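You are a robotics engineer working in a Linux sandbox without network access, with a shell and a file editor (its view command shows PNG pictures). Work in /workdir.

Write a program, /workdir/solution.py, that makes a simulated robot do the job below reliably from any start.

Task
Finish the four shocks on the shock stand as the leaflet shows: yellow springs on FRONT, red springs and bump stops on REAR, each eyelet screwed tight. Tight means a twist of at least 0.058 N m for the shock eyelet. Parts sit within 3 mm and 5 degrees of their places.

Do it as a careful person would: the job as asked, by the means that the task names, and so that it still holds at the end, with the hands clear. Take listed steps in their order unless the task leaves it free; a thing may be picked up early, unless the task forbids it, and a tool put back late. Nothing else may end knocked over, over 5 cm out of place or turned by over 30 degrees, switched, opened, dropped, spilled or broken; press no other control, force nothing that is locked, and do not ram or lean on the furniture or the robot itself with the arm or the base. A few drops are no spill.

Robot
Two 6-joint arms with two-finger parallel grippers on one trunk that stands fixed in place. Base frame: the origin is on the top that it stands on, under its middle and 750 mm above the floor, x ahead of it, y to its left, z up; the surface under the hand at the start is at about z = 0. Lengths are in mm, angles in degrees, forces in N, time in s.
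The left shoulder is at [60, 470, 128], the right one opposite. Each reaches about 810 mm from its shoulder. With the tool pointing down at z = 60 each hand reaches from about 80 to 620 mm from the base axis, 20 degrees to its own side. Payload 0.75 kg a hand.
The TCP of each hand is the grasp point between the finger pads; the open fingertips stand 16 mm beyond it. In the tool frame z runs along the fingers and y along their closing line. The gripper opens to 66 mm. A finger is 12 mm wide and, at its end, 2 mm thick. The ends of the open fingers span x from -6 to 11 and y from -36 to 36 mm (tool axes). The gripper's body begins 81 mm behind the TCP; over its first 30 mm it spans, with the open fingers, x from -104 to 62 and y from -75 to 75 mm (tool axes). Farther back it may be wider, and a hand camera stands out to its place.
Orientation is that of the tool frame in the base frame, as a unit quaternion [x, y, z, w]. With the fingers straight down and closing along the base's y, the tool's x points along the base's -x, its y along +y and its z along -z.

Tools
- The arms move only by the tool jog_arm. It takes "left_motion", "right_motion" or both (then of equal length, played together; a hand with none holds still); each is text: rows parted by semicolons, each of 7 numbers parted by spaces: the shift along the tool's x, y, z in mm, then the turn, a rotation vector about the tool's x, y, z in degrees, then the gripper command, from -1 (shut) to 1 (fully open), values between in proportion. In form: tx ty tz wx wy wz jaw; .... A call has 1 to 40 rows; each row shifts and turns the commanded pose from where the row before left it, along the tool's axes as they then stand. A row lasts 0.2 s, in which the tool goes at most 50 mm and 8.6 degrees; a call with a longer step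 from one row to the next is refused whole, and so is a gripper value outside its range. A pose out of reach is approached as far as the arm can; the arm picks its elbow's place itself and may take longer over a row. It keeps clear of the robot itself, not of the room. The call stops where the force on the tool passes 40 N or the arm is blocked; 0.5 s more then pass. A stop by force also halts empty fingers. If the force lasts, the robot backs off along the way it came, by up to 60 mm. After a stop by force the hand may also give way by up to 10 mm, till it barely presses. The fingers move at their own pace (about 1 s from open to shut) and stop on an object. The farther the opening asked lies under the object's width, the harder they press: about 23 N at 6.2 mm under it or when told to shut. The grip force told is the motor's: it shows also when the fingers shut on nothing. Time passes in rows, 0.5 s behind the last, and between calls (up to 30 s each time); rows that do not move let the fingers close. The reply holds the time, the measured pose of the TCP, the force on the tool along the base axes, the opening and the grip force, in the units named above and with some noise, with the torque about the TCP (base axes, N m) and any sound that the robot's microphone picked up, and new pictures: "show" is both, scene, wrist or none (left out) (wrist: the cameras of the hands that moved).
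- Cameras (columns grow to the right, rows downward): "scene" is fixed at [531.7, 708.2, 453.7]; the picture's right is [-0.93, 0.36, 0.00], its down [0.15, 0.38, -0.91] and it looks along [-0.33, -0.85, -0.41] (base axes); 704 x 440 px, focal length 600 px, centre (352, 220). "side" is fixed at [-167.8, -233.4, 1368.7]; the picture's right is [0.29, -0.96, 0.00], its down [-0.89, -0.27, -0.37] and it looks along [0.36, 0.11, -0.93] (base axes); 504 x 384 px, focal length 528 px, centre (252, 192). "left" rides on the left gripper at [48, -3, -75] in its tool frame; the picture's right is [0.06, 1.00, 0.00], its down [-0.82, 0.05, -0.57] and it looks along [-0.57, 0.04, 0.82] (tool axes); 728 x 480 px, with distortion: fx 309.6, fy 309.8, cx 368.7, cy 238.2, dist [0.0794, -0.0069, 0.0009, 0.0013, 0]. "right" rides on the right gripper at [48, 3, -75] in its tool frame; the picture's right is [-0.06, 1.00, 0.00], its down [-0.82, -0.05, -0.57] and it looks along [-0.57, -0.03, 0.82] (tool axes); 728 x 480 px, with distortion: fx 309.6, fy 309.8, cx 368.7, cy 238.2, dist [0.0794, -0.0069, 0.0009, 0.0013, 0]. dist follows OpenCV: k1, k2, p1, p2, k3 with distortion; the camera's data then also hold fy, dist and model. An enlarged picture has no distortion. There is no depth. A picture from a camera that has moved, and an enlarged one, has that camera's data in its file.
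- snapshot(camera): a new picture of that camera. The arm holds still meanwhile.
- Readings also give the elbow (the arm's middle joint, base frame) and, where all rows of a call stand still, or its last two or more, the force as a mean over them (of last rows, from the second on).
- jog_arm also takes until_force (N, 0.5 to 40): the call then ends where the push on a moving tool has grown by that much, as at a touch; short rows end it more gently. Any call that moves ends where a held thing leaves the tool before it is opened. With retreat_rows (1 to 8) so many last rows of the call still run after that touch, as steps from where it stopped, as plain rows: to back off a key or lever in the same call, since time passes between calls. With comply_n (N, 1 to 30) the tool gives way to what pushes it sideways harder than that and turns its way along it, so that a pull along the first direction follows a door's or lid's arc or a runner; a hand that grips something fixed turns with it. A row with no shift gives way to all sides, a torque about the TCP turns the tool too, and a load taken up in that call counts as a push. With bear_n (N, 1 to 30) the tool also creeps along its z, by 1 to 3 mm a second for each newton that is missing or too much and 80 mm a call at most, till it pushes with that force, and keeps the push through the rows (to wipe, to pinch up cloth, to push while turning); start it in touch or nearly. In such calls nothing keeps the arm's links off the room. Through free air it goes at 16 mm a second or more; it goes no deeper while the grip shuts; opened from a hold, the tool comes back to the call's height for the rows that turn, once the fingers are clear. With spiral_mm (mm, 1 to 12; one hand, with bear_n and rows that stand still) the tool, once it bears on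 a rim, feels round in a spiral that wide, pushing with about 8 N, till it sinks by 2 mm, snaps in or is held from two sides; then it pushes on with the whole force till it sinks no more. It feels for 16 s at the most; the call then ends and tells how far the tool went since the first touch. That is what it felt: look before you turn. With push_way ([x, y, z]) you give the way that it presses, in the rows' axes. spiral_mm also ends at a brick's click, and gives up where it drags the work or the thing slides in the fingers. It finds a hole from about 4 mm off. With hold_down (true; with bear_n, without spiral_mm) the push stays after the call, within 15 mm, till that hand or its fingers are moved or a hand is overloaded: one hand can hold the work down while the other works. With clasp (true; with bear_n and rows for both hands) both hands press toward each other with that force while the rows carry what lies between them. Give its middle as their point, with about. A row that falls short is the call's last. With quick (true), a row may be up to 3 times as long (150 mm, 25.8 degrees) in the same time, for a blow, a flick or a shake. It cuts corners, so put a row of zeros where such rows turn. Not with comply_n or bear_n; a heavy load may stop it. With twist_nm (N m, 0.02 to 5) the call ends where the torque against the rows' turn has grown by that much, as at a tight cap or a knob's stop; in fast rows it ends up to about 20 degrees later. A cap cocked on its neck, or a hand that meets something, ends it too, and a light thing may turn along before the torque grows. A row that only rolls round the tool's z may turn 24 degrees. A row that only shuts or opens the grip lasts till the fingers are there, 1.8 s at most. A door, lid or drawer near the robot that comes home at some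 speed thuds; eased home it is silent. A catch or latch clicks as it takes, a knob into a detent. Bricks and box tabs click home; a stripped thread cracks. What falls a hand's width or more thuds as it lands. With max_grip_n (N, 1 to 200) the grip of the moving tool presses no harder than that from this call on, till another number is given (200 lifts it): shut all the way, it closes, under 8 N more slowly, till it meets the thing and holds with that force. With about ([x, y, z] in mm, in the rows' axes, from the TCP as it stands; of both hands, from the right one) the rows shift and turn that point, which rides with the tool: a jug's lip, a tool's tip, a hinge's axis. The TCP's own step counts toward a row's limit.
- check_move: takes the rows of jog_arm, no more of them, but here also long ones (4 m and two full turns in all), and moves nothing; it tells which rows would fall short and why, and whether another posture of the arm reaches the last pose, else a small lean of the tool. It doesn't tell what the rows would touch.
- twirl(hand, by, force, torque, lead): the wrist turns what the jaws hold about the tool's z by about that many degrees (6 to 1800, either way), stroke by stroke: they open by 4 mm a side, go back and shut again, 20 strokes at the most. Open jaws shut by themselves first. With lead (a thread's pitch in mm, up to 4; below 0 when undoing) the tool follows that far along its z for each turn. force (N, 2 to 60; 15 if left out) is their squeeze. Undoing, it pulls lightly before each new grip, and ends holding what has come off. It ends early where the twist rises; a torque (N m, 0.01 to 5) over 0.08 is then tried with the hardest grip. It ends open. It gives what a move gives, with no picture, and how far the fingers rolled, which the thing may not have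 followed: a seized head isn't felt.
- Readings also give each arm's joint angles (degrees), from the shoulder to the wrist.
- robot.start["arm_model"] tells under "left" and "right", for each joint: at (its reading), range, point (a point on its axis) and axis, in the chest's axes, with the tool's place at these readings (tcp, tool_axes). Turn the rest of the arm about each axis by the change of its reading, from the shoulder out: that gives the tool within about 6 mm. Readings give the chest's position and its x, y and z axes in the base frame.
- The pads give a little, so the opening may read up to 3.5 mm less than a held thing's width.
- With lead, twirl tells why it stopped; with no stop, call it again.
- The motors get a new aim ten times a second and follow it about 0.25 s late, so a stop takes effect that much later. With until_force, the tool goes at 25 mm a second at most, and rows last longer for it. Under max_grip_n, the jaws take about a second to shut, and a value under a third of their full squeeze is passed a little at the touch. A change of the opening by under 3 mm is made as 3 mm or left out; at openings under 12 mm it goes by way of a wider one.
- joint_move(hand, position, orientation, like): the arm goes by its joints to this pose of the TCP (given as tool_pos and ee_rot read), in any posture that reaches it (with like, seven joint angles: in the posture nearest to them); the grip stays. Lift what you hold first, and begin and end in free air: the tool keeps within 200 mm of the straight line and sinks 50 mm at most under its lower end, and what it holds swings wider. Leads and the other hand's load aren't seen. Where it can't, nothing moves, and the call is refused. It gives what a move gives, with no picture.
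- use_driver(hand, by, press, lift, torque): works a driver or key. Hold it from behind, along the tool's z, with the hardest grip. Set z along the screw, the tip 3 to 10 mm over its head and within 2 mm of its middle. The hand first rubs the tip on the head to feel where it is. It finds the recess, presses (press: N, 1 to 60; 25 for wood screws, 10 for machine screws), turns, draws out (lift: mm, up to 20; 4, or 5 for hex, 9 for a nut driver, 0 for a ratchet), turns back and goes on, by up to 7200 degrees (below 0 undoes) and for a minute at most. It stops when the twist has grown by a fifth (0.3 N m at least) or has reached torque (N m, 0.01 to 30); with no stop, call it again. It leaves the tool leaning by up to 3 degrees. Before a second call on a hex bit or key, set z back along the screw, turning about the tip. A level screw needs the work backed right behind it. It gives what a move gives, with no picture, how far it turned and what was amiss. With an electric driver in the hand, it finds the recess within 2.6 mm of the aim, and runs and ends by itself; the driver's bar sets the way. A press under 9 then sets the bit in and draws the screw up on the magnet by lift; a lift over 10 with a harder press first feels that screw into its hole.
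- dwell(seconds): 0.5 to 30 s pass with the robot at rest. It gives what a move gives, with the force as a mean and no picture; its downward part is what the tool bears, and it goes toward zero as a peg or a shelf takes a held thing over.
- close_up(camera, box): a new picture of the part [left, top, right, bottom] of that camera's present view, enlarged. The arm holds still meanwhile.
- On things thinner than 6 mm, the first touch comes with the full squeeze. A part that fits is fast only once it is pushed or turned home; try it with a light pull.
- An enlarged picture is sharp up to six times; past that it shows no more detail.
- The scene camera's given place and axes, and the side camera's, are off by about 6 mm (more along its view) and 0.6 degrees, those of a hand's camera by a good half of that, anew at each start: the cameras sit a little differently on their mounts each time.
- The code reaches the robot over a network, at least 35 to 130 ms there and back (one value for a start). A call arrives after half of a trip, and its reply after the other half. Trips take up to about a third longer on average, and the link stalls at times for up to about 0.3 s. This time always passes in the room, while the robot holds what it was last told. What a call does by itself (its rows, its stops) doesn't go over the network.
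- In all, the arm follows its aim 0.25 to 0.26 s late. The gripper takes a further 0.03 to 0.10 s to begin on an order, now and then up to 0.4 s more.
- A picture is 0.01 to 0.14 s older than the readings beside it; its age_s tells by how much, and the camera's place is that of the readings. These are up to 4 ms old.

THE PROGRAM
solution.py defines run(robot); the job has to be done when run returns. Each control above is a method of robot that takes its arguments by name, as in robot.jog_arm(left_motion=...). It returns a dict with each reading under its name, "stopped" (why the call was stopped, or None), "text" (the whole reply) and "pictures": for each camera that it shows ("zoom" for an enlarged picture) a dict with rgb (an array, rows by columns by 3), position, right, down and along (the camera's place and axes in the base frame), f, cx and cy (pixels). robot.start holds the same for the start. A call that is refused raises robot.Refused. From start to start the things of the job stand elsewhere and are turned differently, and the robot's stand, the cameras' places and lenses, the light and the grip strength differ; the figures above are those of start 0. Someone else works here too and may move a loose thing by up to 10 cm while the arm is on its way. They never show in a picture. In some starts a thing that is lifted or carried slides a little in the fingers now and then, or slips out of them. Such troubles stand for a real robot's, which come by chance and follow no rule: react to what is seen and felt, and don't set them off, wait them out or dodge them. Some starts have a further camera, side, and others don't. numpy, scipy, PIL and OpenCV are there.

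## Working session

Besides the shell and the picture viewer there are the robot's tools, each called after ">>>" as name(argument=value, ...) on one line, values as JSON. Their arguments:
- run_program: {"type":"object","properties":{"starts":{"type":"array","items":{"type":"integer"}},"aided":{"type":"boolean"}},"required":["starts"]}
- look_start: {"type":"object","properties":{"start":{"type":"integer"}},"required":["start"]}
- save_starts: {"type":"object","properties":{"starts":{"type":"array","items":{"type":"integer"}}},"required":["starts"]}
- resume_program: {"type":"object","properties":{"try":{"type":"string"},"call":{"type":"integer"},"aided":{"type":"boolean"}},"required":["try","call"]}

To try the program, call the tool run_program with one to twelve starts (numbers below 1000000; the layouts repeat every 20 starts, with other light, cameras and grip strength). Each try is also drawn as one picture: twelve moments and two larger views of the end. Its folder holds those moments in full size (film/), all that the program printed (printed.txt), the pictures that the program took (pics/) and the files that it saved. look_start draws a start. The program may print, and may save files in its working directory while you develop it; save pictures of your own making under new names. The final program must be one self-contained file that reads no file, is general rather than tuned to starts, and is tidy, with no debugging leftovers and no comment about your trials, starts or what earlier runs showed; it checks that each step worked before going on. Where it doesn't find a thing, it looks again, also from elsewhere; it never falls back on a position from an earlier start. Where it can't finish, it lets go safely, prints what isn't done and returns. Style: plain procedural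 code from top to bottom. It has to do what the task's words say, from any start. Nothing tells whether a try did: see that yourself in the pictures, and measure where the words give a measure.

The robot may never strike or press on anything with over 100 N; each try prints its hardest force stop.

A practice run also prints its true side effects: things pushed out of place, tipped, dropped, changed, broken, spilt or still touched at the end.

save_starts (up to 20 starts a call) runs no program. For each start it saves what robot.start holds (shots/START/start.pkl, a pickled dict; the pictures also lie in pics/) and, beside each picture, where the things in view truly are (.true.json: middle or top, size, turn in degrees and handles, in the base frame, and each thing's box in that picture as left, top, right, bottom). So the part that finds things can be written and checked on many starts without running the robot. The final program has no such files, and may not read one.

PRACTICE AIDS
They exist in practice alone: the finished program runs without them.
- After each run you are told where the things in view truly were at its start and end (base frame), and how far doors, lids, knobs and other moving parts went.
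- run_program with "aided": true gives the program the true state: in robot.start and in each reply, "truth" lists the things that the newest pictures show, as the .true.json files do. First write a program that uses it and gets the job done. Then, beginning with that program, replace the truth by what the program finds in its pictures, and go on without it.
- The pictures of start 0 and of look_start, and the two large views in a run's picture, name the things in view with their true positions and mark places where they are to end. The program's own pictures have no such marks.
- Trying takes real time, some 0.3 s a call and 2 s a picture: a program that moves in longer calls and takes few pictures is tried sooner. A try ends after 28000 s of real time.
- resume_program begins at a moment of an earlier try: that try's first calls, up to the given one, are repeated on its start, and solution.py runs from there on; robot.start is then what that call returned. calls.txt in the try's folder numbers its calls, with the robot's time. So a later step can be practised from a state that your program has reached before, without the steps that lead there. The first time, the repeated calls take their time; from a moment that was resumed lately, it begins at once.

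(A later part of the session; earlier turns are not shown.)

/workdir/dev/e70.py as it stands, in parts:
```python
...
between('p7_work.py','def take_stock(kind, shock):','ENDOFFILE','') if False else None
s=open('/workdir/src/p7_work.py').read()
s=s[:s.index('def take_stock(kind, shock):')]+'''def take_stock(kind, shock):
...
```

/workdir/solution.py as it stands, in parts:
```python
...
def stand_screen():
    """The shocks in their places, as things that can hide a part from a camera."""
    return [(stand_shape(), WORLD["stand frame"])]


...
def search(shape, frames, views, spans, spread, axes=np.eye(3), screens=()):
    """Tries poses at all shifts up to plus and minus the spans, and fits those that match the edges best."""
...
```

```bash
cd /workdir && sed -n 1771,2175p solution.py
```

```text
    part["pose"] = shift((frame[:3, 3] - centre) * [1, 1, 0]) @ part["pose"]
    hover(hand, lifted(grip, rise), PAD, 1.2, 3)
    free = arm["force"][2]
    offset = slide(hand, grip, PAD, False)
    for _ in range(2):
        if abs(offset[2]) > 1.3 and arm["force"][2] < free + 10:
            offset = nudge(hand, grip, PAD, False)
    if offset[2] > (7 if "spring" in part["kind"] else 3):
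        raise Trouble("the fingers did not get down round the %s" % part["kind"])
    set_opening(hand, 0.0, max_grip_n=RUBBER_GRIP if part["kind"] == "bump stop" else 200)
    if arm["gap"] < max(width - 6, 3):
        raise Trouble("the fingers closed without the %s" % part["kind"])
    arm["held"] = as_held(part, true_tool(hand))
    forget(part)
    if tilt_of(part["pose"]) < 45 * DEG and part["kind"] not in ("collar", "cup") and part["strength"] < np.inf:
        peg = [*underside(part)[:2], 0.85 * shape["radius"], min(PEG_TOP, MAT_Z + 0.8 * shape["height"])]
        WORLD["lumps"].append(peg)
    tops = [tip_level(shock) for shock in WORLD["shocks"] if distance_from(shock, centre) < 10]
    height = max([30 if "spring" in part["kind"] else 14] + [top + 8 + shape["height"] / 2 - centre[2] for top in tops])
    slide(hand, lifted(grip, height), PAD, False)


def check_held(hand, views):
    """Measures how the part really sits between the fingers. Returns by how much it had turned, or None if unseen."""
    if not holds_something(hand):
        raise Trouble("the %s has slipped out of the fingers" % ARM[hand]["held"]["kind"])
    held, tool = ARM[hand]["held"], tool_in(views[0])
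    shape, expected, axes = SHAPES[held["kind"]], tool @ held["pose"], tool[:3, :3]
    screens = stand_screen()
    near = fit_shape(shape, expected, views, [0.8, 0.8, 0.5, 1, 2.5, 3], axes, screens)
    frames = [tool @ turn_about(PAD - 5 * Z, Y * turn * DEG) @ held["pose"] for turn in range(-48, 49, 6)]
    far = search(shape, frames, views, [axes[:, 0] * 8, axes[:, 2] * 12], [3, 0.8, 3, 1.5, 10, 10], axes, screens)
    frame, _, share = far if far[1] > near[1] + 0.15 * abs(near[1]) + 3 else near
    if share < 0.13:
        return None
    held["pose"] = inverse(tool) @ frame
    return np.arccos(min(frame[:3, 2] @ expected[:3, 2], 1))


def set_down(hand, taker):
    """Puts the held part on the mat, to be taken anew by the same hand or another."""
    held = ARM[hand]["held"]
    for _ in range(3):
        _, spot, yaw, tilt = plan_setting_down(hand, held, free_spots((hand, taker)))
        if spot is None:
            raise Trouble("there is no place to put the %s down" % held["kind"])
        travel(hand, placing(held, yaw, tilt, spot + Z * 25), rest=3)
        views = look_twice(hand, apply(true_tool(hand), held["pose"][:3, 3]), 45 + SHAPES[held["kind"]]["height"])
        if (check_held(hand, views) or 0) < 3 * DEG:
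            break
    goal, tip = resting(held, yaw, tilt, spot)[0], underside(held)
    hover(hand, lifted(goal, 9), tip, 3.0, 2)
    if offset_from(hand, lifted(goal, 9), tip)[2] > HELD_UP:
        WORLD["lumps"].append([*spot[:2], 15.0, PEG_TOP])
        raise Trouble("something is where the %s was to be put down" % held["kind"])
    height = sink(hand, goal, tip)[2]
    for _ in range(3):
        if height > 0.7:
            height = sink(hand, lifted(goal, -1), tip)[2] - 1
    add_loose_part(held["kind"], true_tool(hand) @ held["pose"])
    let_go(hand)


def thread(hand, shock, yaw, release):
    """Takes the held part down a shock to a level. Returns False, with the part lifted off again, if it jams."""
    def at(level):
        return on_shock(hand, held, shock, yaw, level)

    held = ARM[hand]["held"]
    kind, tip, entry, above = held["kind"], underside(held), entry_level(held["kind"], shock), tip_level(shock) + 4
    on_body = entry < tip_level(shock)
    if not hover(hand, at(above), tip, 1.5 if on_body else 0.8):
        return False
    for attempt in range(4 * on_body):
        if attempt:
            slide(hand, at(entry + 18), tip, False)
        if np.hypot(*slide(hand, at(entry + 4), tip)[:2]) < 1.2:
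            break
    depth, wanted = 0.0, min(entry - release, 9)
    for attempt in range(5):
        aim = min(max(depth, 0) + 8, wanted + 4)
        if kind == "collar" or on_body and attempt > 1:
            offset = sink(hand, at(entry - aim), tip, SWINGS)
        elif attempt and not on_body:
            offset = sink(hand, at(entry - aim), tip, stirring(hand, at(entry), tip))
        else:
            offset = sink(hand, at(entry - aim), tip)
        depth = aim - offset[2]
        if depth < 1.5 and np.hypot(*offset[:2]) > 3:
            break
        if kind == "eyelet" and depth > 1.5:
            check_held(hand, look_twice(hand, np.r_[shock["foot"][:2], entry], 90))
            depth = entry - apply(true_tool(hand), underside(held))[2]
        if depth > wanted - 1.8:
            if release < entry - depth - 2:
                slide(hand, at(release), tip, False)
            return True
    slide(hand, at(above + 6), tip, False)
    return False


def mount(hand, shock):
    """Puts the held part on a shock. Returns False, still holding it, if that cannot be done with this grip."""
    held = ARM[hand]["held"]
    kind, above = held["kind"], tip_level(shock) + 4
    for _ in range(5):
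        _, yaw, release = plan_mounting(hand, held, shock)
        if yaw is None:
            return False
        travel(hand, on_shock(hand, held, shock, yaw, above + 12), rest=3)
        views = look_twice(hand, np.r_[shock["foot"][:2], above + SHAPES[kind]["height"] / 2 - 12], 110)
        turned_by = check_held(hand, views)
        if turned_by is None:
            return False
        if not fit_stand(views, 5, [(SHAPES[kind], true_tool(hand) @ held["pose"])]):
            find_stand(take_overview())
        elif turned_by < 4 * DEG and thread(hand, shock, yaw, release):
            shock["in doubt"] = True
            let_go(hand)
            return True
    return False


def pose_on_shock(kind, shock, views, levels, tilts):
    """The best fit of a part that is on a shock with its underside near one of some levels."""
    shape = SHAPES[kind]
    spins = range(0, 180, 15) if kind == "eyelet" else range(0, 360, 45) if "spring" in kind else [0]
    frames = [pose(rot(tilt) @ rot(Z * spin * DEG), [*shock["foot"][:2], level + shape["height"] / 2])
              for level in levels for tilt in tilts for spin in spins]
    spread = [0.4, 0.4, 3, 2, 2, 20] if len(tilts) == 1 else [1.5, 1.5, 3, 8, 8, 20]
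    fit = search(shape, frames, views, [Z * 6], spread, screens=stand_screen())
    return fit


def height_over_seat(kind, shock, frame):
    return frame[2, 3] - SHAPES[kind]["height"] / 2 - seat_level(kind, shock)


def is_seated(kind, shock, frame):
    slack = 5.5 if kind == "eyelet" or "spring" in kind else 1.8
    return tilt_of(frame) < 6 * DEG and -slack - 1 < height_over_seat(kind, shock, frame) < slack


def inspect(kind, shock):
    """The pose of a part that should be on a shock, or None. Looks from more sides unless it is plainly in place."""
    views, seat, entry = [], seat_level(kind, shock), entry_level(kind, shock)
    middle = np.r_[shock["foot"][:2], (seat + entry + SHAPES[kind]["height"]) / 2]
    for _ in range(3):
        views.append(look_at(WORLD["working"] or hand_beside(shock), middle, 120, 42 * DEG, views, [shock]))
        frame, score, share = pose_on_shock(kind, shock, views, [seat + 2], [np.zeros(3)])
        if share > 0.9 * LEAST_SHARE[kind] and is_seated(kind, shock, frame):
            return frame
    tilts = [np.zeros(3)] + [rot(Z * turn * DEG)[0] * 13 * DEG for turn in range(0, 360, 60) if "spring" not in kind]
    cocked = pose_on_shock(kind, shock, views, np.arange(entry - 3, seat - 3, -11), tilts)
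    fits = [fit for fit in ((frame, score, share), cocked)
            if fit[2] > 0.65 * LEAST_SHARE[kind] and height_over_seat(kind, shock, fit[0]) > -6
            and colour_share(kind, fit[0], views) > (0.4 if "spring" in kind else 0.7)]
    return max(fits, key=lambda fit: fit[1])[0] if fits else None


def take_stock(kind, shock):
    """Books a part as being on a shock once it is seen in its place there. Returns its pose."""
    WORLD["parts"] = [part for part in WORLD["parts"] if distance_from(shock, part["pose"][:3, 3]) > 10]
    frame = inspect(kind, shock)
    shock["in doubt"] = False
    if frame is not None and is_seated(kind, shock, frame):
        shock["parts"][kind] = seat_level(kind, shock) + ENGAGED * (kind == "eyelet")
        shock["ring"] = heading(frame)
        return frame
    shock["parts"].pop(kind, None)
    shock["turned"] = 0.0
    if frame is None:
        lose(kind, shock["foot"])
        raise Trouble("the %s is not on the shock" % kind)
    shock["stuck"] = add_loose_part(kind, frame)
    raise Trouble("the %s has got stuck on its way down" % kind)


def bring_part(kind, shock):
    """Takes a part, or the one that is stuck on a shock, and brings it onto that, or onto the mat on its way there."""
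    shock["in doubt"] = "stuck" in shock
    part = shock.pop("stuck", None) or find_part(kind)
    hand, grip = choose_grip(part, shock)
    pick(hand, part, grip)
    shock["in doubt"] = False
    if not mount(hand, shock):
        set_down(hand, hand_beside(shock))


def recover(hand):
    """After a mishap, puts down what a hand still holds. Fingers that are empty or round a shock just open."""
    held = ARM[hand]["held"]
    if held is not None:
        play(hand, [], 4)
        place = apply(true_tool(hand), underside(held))
        threaded = any(distance_from(shock, place) < 9 and place[2] < tip_level(shock) for shock in WORLD["shocks"])
        if holds_something(hand) and not threaded:
            set_down(hand, hand)
            return
        for shock in missing(held["kind"]):
            shock["in doubt"] |= distance_from(shock, place) < 25
        if not threaded:
            lose(held["kind"], place)
        let_go(hand)
    elif ARM[hand]["opening"] == 0:
        set_opening(hand, 30.0)


# ---------------------------------------------------------------- screwing the eyelets on

THREAD_LENGTH = 4 * 360 * DEG
TIGHT = 0.10
TWIST_PER_ANGLE = 0.0035 / DEG
PAD_WINDUP = 3.5 * DEG
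SCREW_GRIP = 18
SCREW_OPENING = 26.0
ON_AXIS = np.array([0.0, 0.0, 14.5])


def roll(hand, opening, turn):
    """Opens or shuts the fingers, and then turns the tool about its own axis."""
    arm, count = ARM[hand], int(abs(turn) / (23.5 * DEG)) + 1
    arm.update(opening=opening, aim=arm["aim"] @ pose(rot(Z * turn), [0, 0, 0]))
    jog(hand, [np.zeros(6)] + [np.r_[np.zeros(5), turn / DEG / count]] * count, max_grip_n=SCREW_GRIP)


def ring_grip(hand, shock):
    """The pose of the tool that has its axis on the shaft and its pads on the flats of the eyelet's ring."""
    still_up = ENGAGED * max(1 - shock["turned"] / THREAD_LENGTH, 0)
    ring = np.r_[shock["foot"][:2], seat_level("eyelet", shock) + still_up + 22]
    tools = [leaned(hand, pose(downward(shock["ring"] + half), ring + ON_AXIS), ring, 35 * DEG, 1.0)
             for half in (0, np.pi)]
    return min(tools, key=lambda tool: abs(angles_for(hand, tool)[5]))


def settle(hand, grip, way):
    """Lowers (way 1) or lifts (way -1) the open fingers to the height of a grip, and leaves the shoulder unstrained."""
    arm = ARM[hand]
    for _ in range(5):
        if way * offset_from(hand, grip, ON_AXIS)[2] > 1.2:
            turn = way * max(abs(shoulder_turn(hand, grip, ON_AXIS)), 0.2 * DEG)
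            play(hand, [joints(hand, arm["aim"]) + LIFT * turn * share for share in (0.5, 1)])
    play(hand, [joints(hand, arm["aim"]) - LIFT * FRICTION * way])
    return offset_from(hand, grip, ON_AXIS)


def reach_ring(hand, shock):
    """Looks how the eyelet stands, and puts the open fingers round its ring."""
    seat = seat_level("eyelet", shock)
    ARM[hand]["opening"] = SCREW_OPENING
    travel(hand, raised(hand, ring_grip(hand, shock), ON_AXIS, 26), rest=3)
    views = look_twice(hand, np.r_[shock["foot"][:2], seat], 110)
    if not fit_stand(views, 5):
        find_stand(take_overview())
        raise Trouble("the stand was not where it had been")
    frame, _, share = pose_on_shock("eyelet", shock, views, [seat + 2], [np.zeros(3)])
    if share > 0.65 * LEAST_SHARE["eyelet"]:
        shock["ring"] = heading(frame)
    else:
        take_stock("eyelet", shock)
        travel(hand, raised(hand, ring_grip(hand, shock), ON_AXIS, 26))
    grip = ring_grip(hand, shock)
    for _ in range(4):
        hover(hand, raised(hand, grip, ON_AXIS, 10), ON_AXIS, 1.0)
        sink(hand, grip, ON_AXIS)
        if np.abs(settle(hand, grip, 1) * [1, 1, 0.7]).max() < 2:
            return
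    raise Trouble("the fingers do not come to rest round the eyelet")


def mean_twist(hand):
    """The wrist's twist against a forward turn, friction included, as the mean of several readings."""
    readings = [ARM[hand]["twist"]]
    for _ in range(3):
        jog(hand, [])
        readings.append(ARM[hand]["twist"])
    return np.mean(readings)


def turn_until_tight(hand, shock):
    """Turns the ring by half turns, and from the thread's end on by small steps, until it is tight.

    It goes on until the ring is in line with the stand, if that takes little more. Returns the twist reached.
    """
    arm = ARM[hand]
    roll(hand, SCREW_OPENING, -15 * DEG)
    roll(hand, SCREW_OPENING, 15 * DEG)
    frictions, twist = [mean_twist(hand)] * 2, 0.0
    roll(hand, 0.0, 0.0)
    flats = arm["gap"]
    while shock["turned"] < 2.5 * THREAD_LENGTH:
        grip = ring_grip(hand, shock)
        offset = offset_from(hand, grip, ON_AXIS)
        askew = wrap(heading(true_tool(hand)) + PAD_WINDUP - heading(WORLD["stand frame"]) - np.pi / 2, np.pi)
        nearly_in_line, pried = 2 * DEG < askew < 30 * DEG, arm["gap"] > flats + 1.0
        if twist > (0.8 if pried else 2 if nearly_in_line else 1) * TIGHT:
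            return twist
        if not 4.5 < arm["gap"] < 8.5 or np.hypot(*offset[:2]) > 4.5:
            raise Trouble("the fingers are not on the flats of the eyelet")
        back = np.pi * (joints(hand, arm["aim"])[5] > (60 if twist < 0.04 else 135) * DEG)
        if back or abs(offset[2]) > 3.5:
            roll(hand, SCREW_OPENING, -back)
            height = offset_from(hand, grip, ON_AXIS)[2]
            if abs(height) > 2.5:
                settle(hand, grip, np.sign(height))
        step = min(askew if nearly_in_line else max((1.3 * TIGHT - twist) / TWIST_PER_ANGLE, 4 * DEG), 18 * DEG)
        if twist < 0.7 * TIGHT:
            step = max(step, min(THREAD_LENGTH - shock["turned"], 95 * DEG - joints(hand, arm["aim"])[5]))
        shock["turned"] += step
        roll(hand, 0.0, step)
        if shock["turned"] < THREAD_LENGTH + DEG and arm["twist"] < np.median(frictions) + 0.06:
            frictions.append(arm["twist"])
            twist = 0.0
        else:
            twist = mean_twist(hand) - np.median(frictions)
    raise Trouble("the eyelet turns without getting tight")


def screw_on(shock):
    """Screws a shock's eyelet tight, and looks whether it has come all the way down."""
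    hand = max(HANDS, key=lambda hand: tilt_of(ring_grip(hand, shock)))
    reach_ring(hand, shock)
    twist = turn_until_tight(hand, shock)
    shock["ring"] = heading(true_tool(hand))
    set_opening(hand, SCREW_OPENING)
    slide(hand, lifted(true_tool(hand), 15), ON_AXIS, False)
    if height_over_seat("eyelet", shock, take_stock("eyelet", shock)) > 1.6:
        raise Trouble("the eyelet is not down on its cup")
    shock["tight"] = True
    print("The eyelet of %s is tight at %.2f N m." % (name_of(shock), twist))


# ---------------------------------------------------------------- the job

def set_up(robot):
    """Until the board, the stand and the leaflet have been seen, the hands keep out of wide zones for them."""
    set_up_arms(robot)
    zone = (np.array([200.0, -400.0]), np.array([500.0, 400.0]))
    WORLD.update({"robot": robot, "board": zone, "stand": zone, "stand found": False, "shocks": [], "parts": [],
                  "lumps": [[350.0, 0.0, 250.0, 150.0]], "leaflet": (515.0, -400.0, 400.0), "pegs": None,
                  "searched": [], "lost": [], "surveys": 0, "working": None})


def name_of(shock):
    return "the %s %s shock" % ("outer" if abs(shock["along"]) > 50 else "inner", shock["kind"])


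def persist(action, is_done, rounds, *arguments):
    """Repeats an action until it has had its effect, and clears up after each mishap. Returns whether it has."""
    for _ in range(rounds):
        try:
            for hand in HANDS:
                recover(hand)
            if is_done():
                return True
            action(*arguments)
        except (Trouble, WORLD["robot"].Refused, ValueError, IndexError, cv2.error) as trouble:
            print("Mishap: %s." % trouble)
    return is_done()


def begin():
    for hand in HANDS:
        park(hand)
    survey()


def is_finished(kind, shock):
    return shock["tight"] if kind == "eyelet" else kind in shock["parts"]


def advance(kind, shock):
    """Does the next thing that is needed to get a part into its place on a shock."""
    if shock["in doubt"]:
        take_stock(kind, shock)
    elif kind not in shock["parts"]:
        bring_part(kind, shock)
    else:
        screw_on(shock)


def assemble():
    """Takes the leaflet's steps in their order, and stops at one that cannot be finished."""
    if not persist(begin, lambda: WORLD["pegs"] is not None, 3):
        return
    for kind in STEPS:
        for shock in sorted(missing(kind), key=lambda shock: shock["foot"][1]):
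            if not persist(advance, lambda: is_finished(kind, shock), 20, kind, shock):
                return


def report():
    undone = ["%s on %s" % (kind, name_of(shock)) for kind in STEPS for shock in missing(kind)]
    undone += ["tightening the eyelet of " + name_of(shock) for shock in WORLD["shocks"] if not shock["tight"]]
    if not WORLD["shocks"]:
        print("Not done: anything, since the shock stand was not found.")
    else:
        print("Not done: %s." % "; ".join(undone) if undone else "All four shocks are finished.")


def run(robot):
    set_up(robot)
    assemble()
    persist(lambda: park(WORLD["working"]), lambda: WORLD["working"] is None, 3)
    report()
```

```bash
cd /workdir && grep -n -B3 -A4 "fit = search(shape, frames, views, \[Z" src/p7_work.py; grep -n "#D" src/*.py
python3 - <<'E'
import re
p='/workdir/src/p7_work.py'
s=open(p).read()
s=''.join(l for l in s.splitlines(True) if not l.rstrip().endswith('#D'))
s=s.replace("    fit = search(shape, frames, views, [Z * 6], spread, screens=stand_screen())\n    return fit\n","    return search(shape, frames, views, [Z * 6], spread, screens=stand_screen())\n")
open(p,'w').write(s)
E
python3 build.py final && python3 -m py_compile solution.py && diff v/good_050.py solution.py; cp solution.py v/good_050.py; awk 'length>120' solution.py | wc -l; python3 dev/lint.py; md5sum solution.py
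```

```text
172-    frames = [pose(rot(tilt) @ rot(Z * spin * DEG), [*shock["foot"][:2], level + shape["height"] / 2])
173-              for level in levels for tilt in tilts for spin in spins]
174-    spread = [0.4, 0.4, 3, 2, 2, 20] if len(tilts) == 1 else [1.5, 1.5, 3, 8, 8, 20]
175:    fit = search(shape, frames, views, [Z * 6], spread, screens=stand_screen())
176-    frame, score, share = fit  #D
177-    note("on shock", kind, frame[:3, 3] - [*shock["foot"][:2], seat_level(kind, shock) + shape["height"] / 2], rotvec(frame[:3, :3]) / DEG, score, share)  #D
178-    keep("seat", {"kind": kind}, views, frame)  #D
179-    return fit
src/p0_head.py:36:def note(*a): pass  #D
src/p0_head.py:37:def keep(*a): pass  #D
src/p0_head.py:38:def dump(*a): pass  #D
src/p0_head.py:39:def state(*a): pass  #D
src/p0_head.py:40:def checkpoint(*a): pass  #D
src/p1_arm.py:247:        note("hover", offset)  #D
src/p1_arm.py:272:    note("nudge", offset_from(hand, goal, tip), change / DEG, (joints(hand, arm["read"]) - now - change) / DEG, arm["force"], arm["gap"])  #D
src/p1_arm.py:299:    note("sink", offset_from(hand, goal, tip), len(wiggles), arm["force"], arm["gap"])  #D
src/p5_survey.py:134:    note("stand", frame[:3, 3] - WORLD["stand frame"][:3, 3], rotvec(frame[:3, :3]) / DEG, _, share)  #D
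src/p5_survey.py:217:    dump("views%d.pkl" % WORLD["surveys"], (state(), views))  #D
src/p5_survey.py:307:        note("TROUBLE", trouble)  #D
src/p5_survey.py:316:    note("examine", kind, place, frame[:3, 3], tilt_of(frame) / DEG, sure, share)  #D
src/p5_survey.py:317:    keep("examine", dict(part), views, frame)  #D
src/p6_plans.py:251:            note("grip", hand, _, heading(tool) / DEG, pitch_of(tool) / DEG, cramped)  #D
src/p7_work.py:32:    note("last look", frame[:3, 3] - centre, _, share)  #D
src/p7_work.py:33:    keep("last", dict(part), [view], frame)  #D
src/p7_work.py:48:    note("shut", offset_from(hand, grip, PAD), arm["gap"])  #D
src/p7_work.py:72:    note("held", (inverse(tool) @ frame)[:3, 3] - held["pose"][:3, 3], rotvec(axes.T @ frame[:3, :3] @ expected[:3, :3].T @ axes) / DEG, near[1:], far[1:])  #D
src/p7_work.py:73:    keep("held", dict(held), views, frame)  #D
src/p7_work.py:87:        note("set down", spot, yaw / DEG, tilt / DEG, pitch_of(placing(held, yaw, tilt, spot)) / DEG, _)  #D
src/p7_work.py:135:            note("depth", depth)  #D
src/p7_work.py:140:    note("blocked")  #D
src/p7_work.py:153:        note("mount", kind, shock["along"], yaw / DEG, release - seat_level(kind, shock), _, angles_for(hand, on_shock(hand, held, shock, yaw, above))[2] / DEG)  #D
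src/p7_work.py:176:    frame, score, share = fit  #D
src/p7_work.py:177:    note("on shock", kind, frame[:3, 3] - [*shock["foot"][:2], seat_level(kind, shock) + shape["height"] / 2], rotvec(frame[:3, :3]) / DEG, score, share)  #D
src/p7_work.py:178:    keep("seat", {"kind": kind}, views, frame)  #D
src/p8_screw.py:36:    note("settle", way, offset_from(hand, grip, ON_AXIS))  #D
src/p8_screw.py:56:    note("ring", hand, shock["ring"] / DEG, 180 - tilt_of(grip) / DEG, angles_for(hand, grip) / DEG)  #D
src/p8_screw.py:71:    note("twists", np.array(readings))  #D
src/p8_screw.py:91:        note("screw", shock["turned"] / DEG, joints(hand, arm["read"])[5] / DEG, arm["gap"], arm["twist"], twist, offset, askew / DEG)  #D
src/p8_screw.py:93:            note("tight", shock["turned"] / DEG, arm["gap"], np.array(frictions), twist, askew / DEG)  #D
src/p9_run.py:27:            note("TROUBLE", traceback.format_exc(-2) if not isinstance(trouble, Trouble) else trouble)  #D
src/p9_run.py:48:        checkpoint("screw%d" % shock["along"])  #D
src/p9_run.py:58:            checkpoint("%s%d" % (kind.replace(" ", ""), shock["along"]))  #D
1901,1902c1901
<     fit = search(shape, frames, views, [Z * 6], spread, screens=stand_screen())
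<     return fit
---
>     return search(shape, frames, views, [Z * 6], spread, screens=stand_screen())
0
unused top ['run']
2176 lines
3d266ba4c3459663bcb3857481ffce09  solution.py
```

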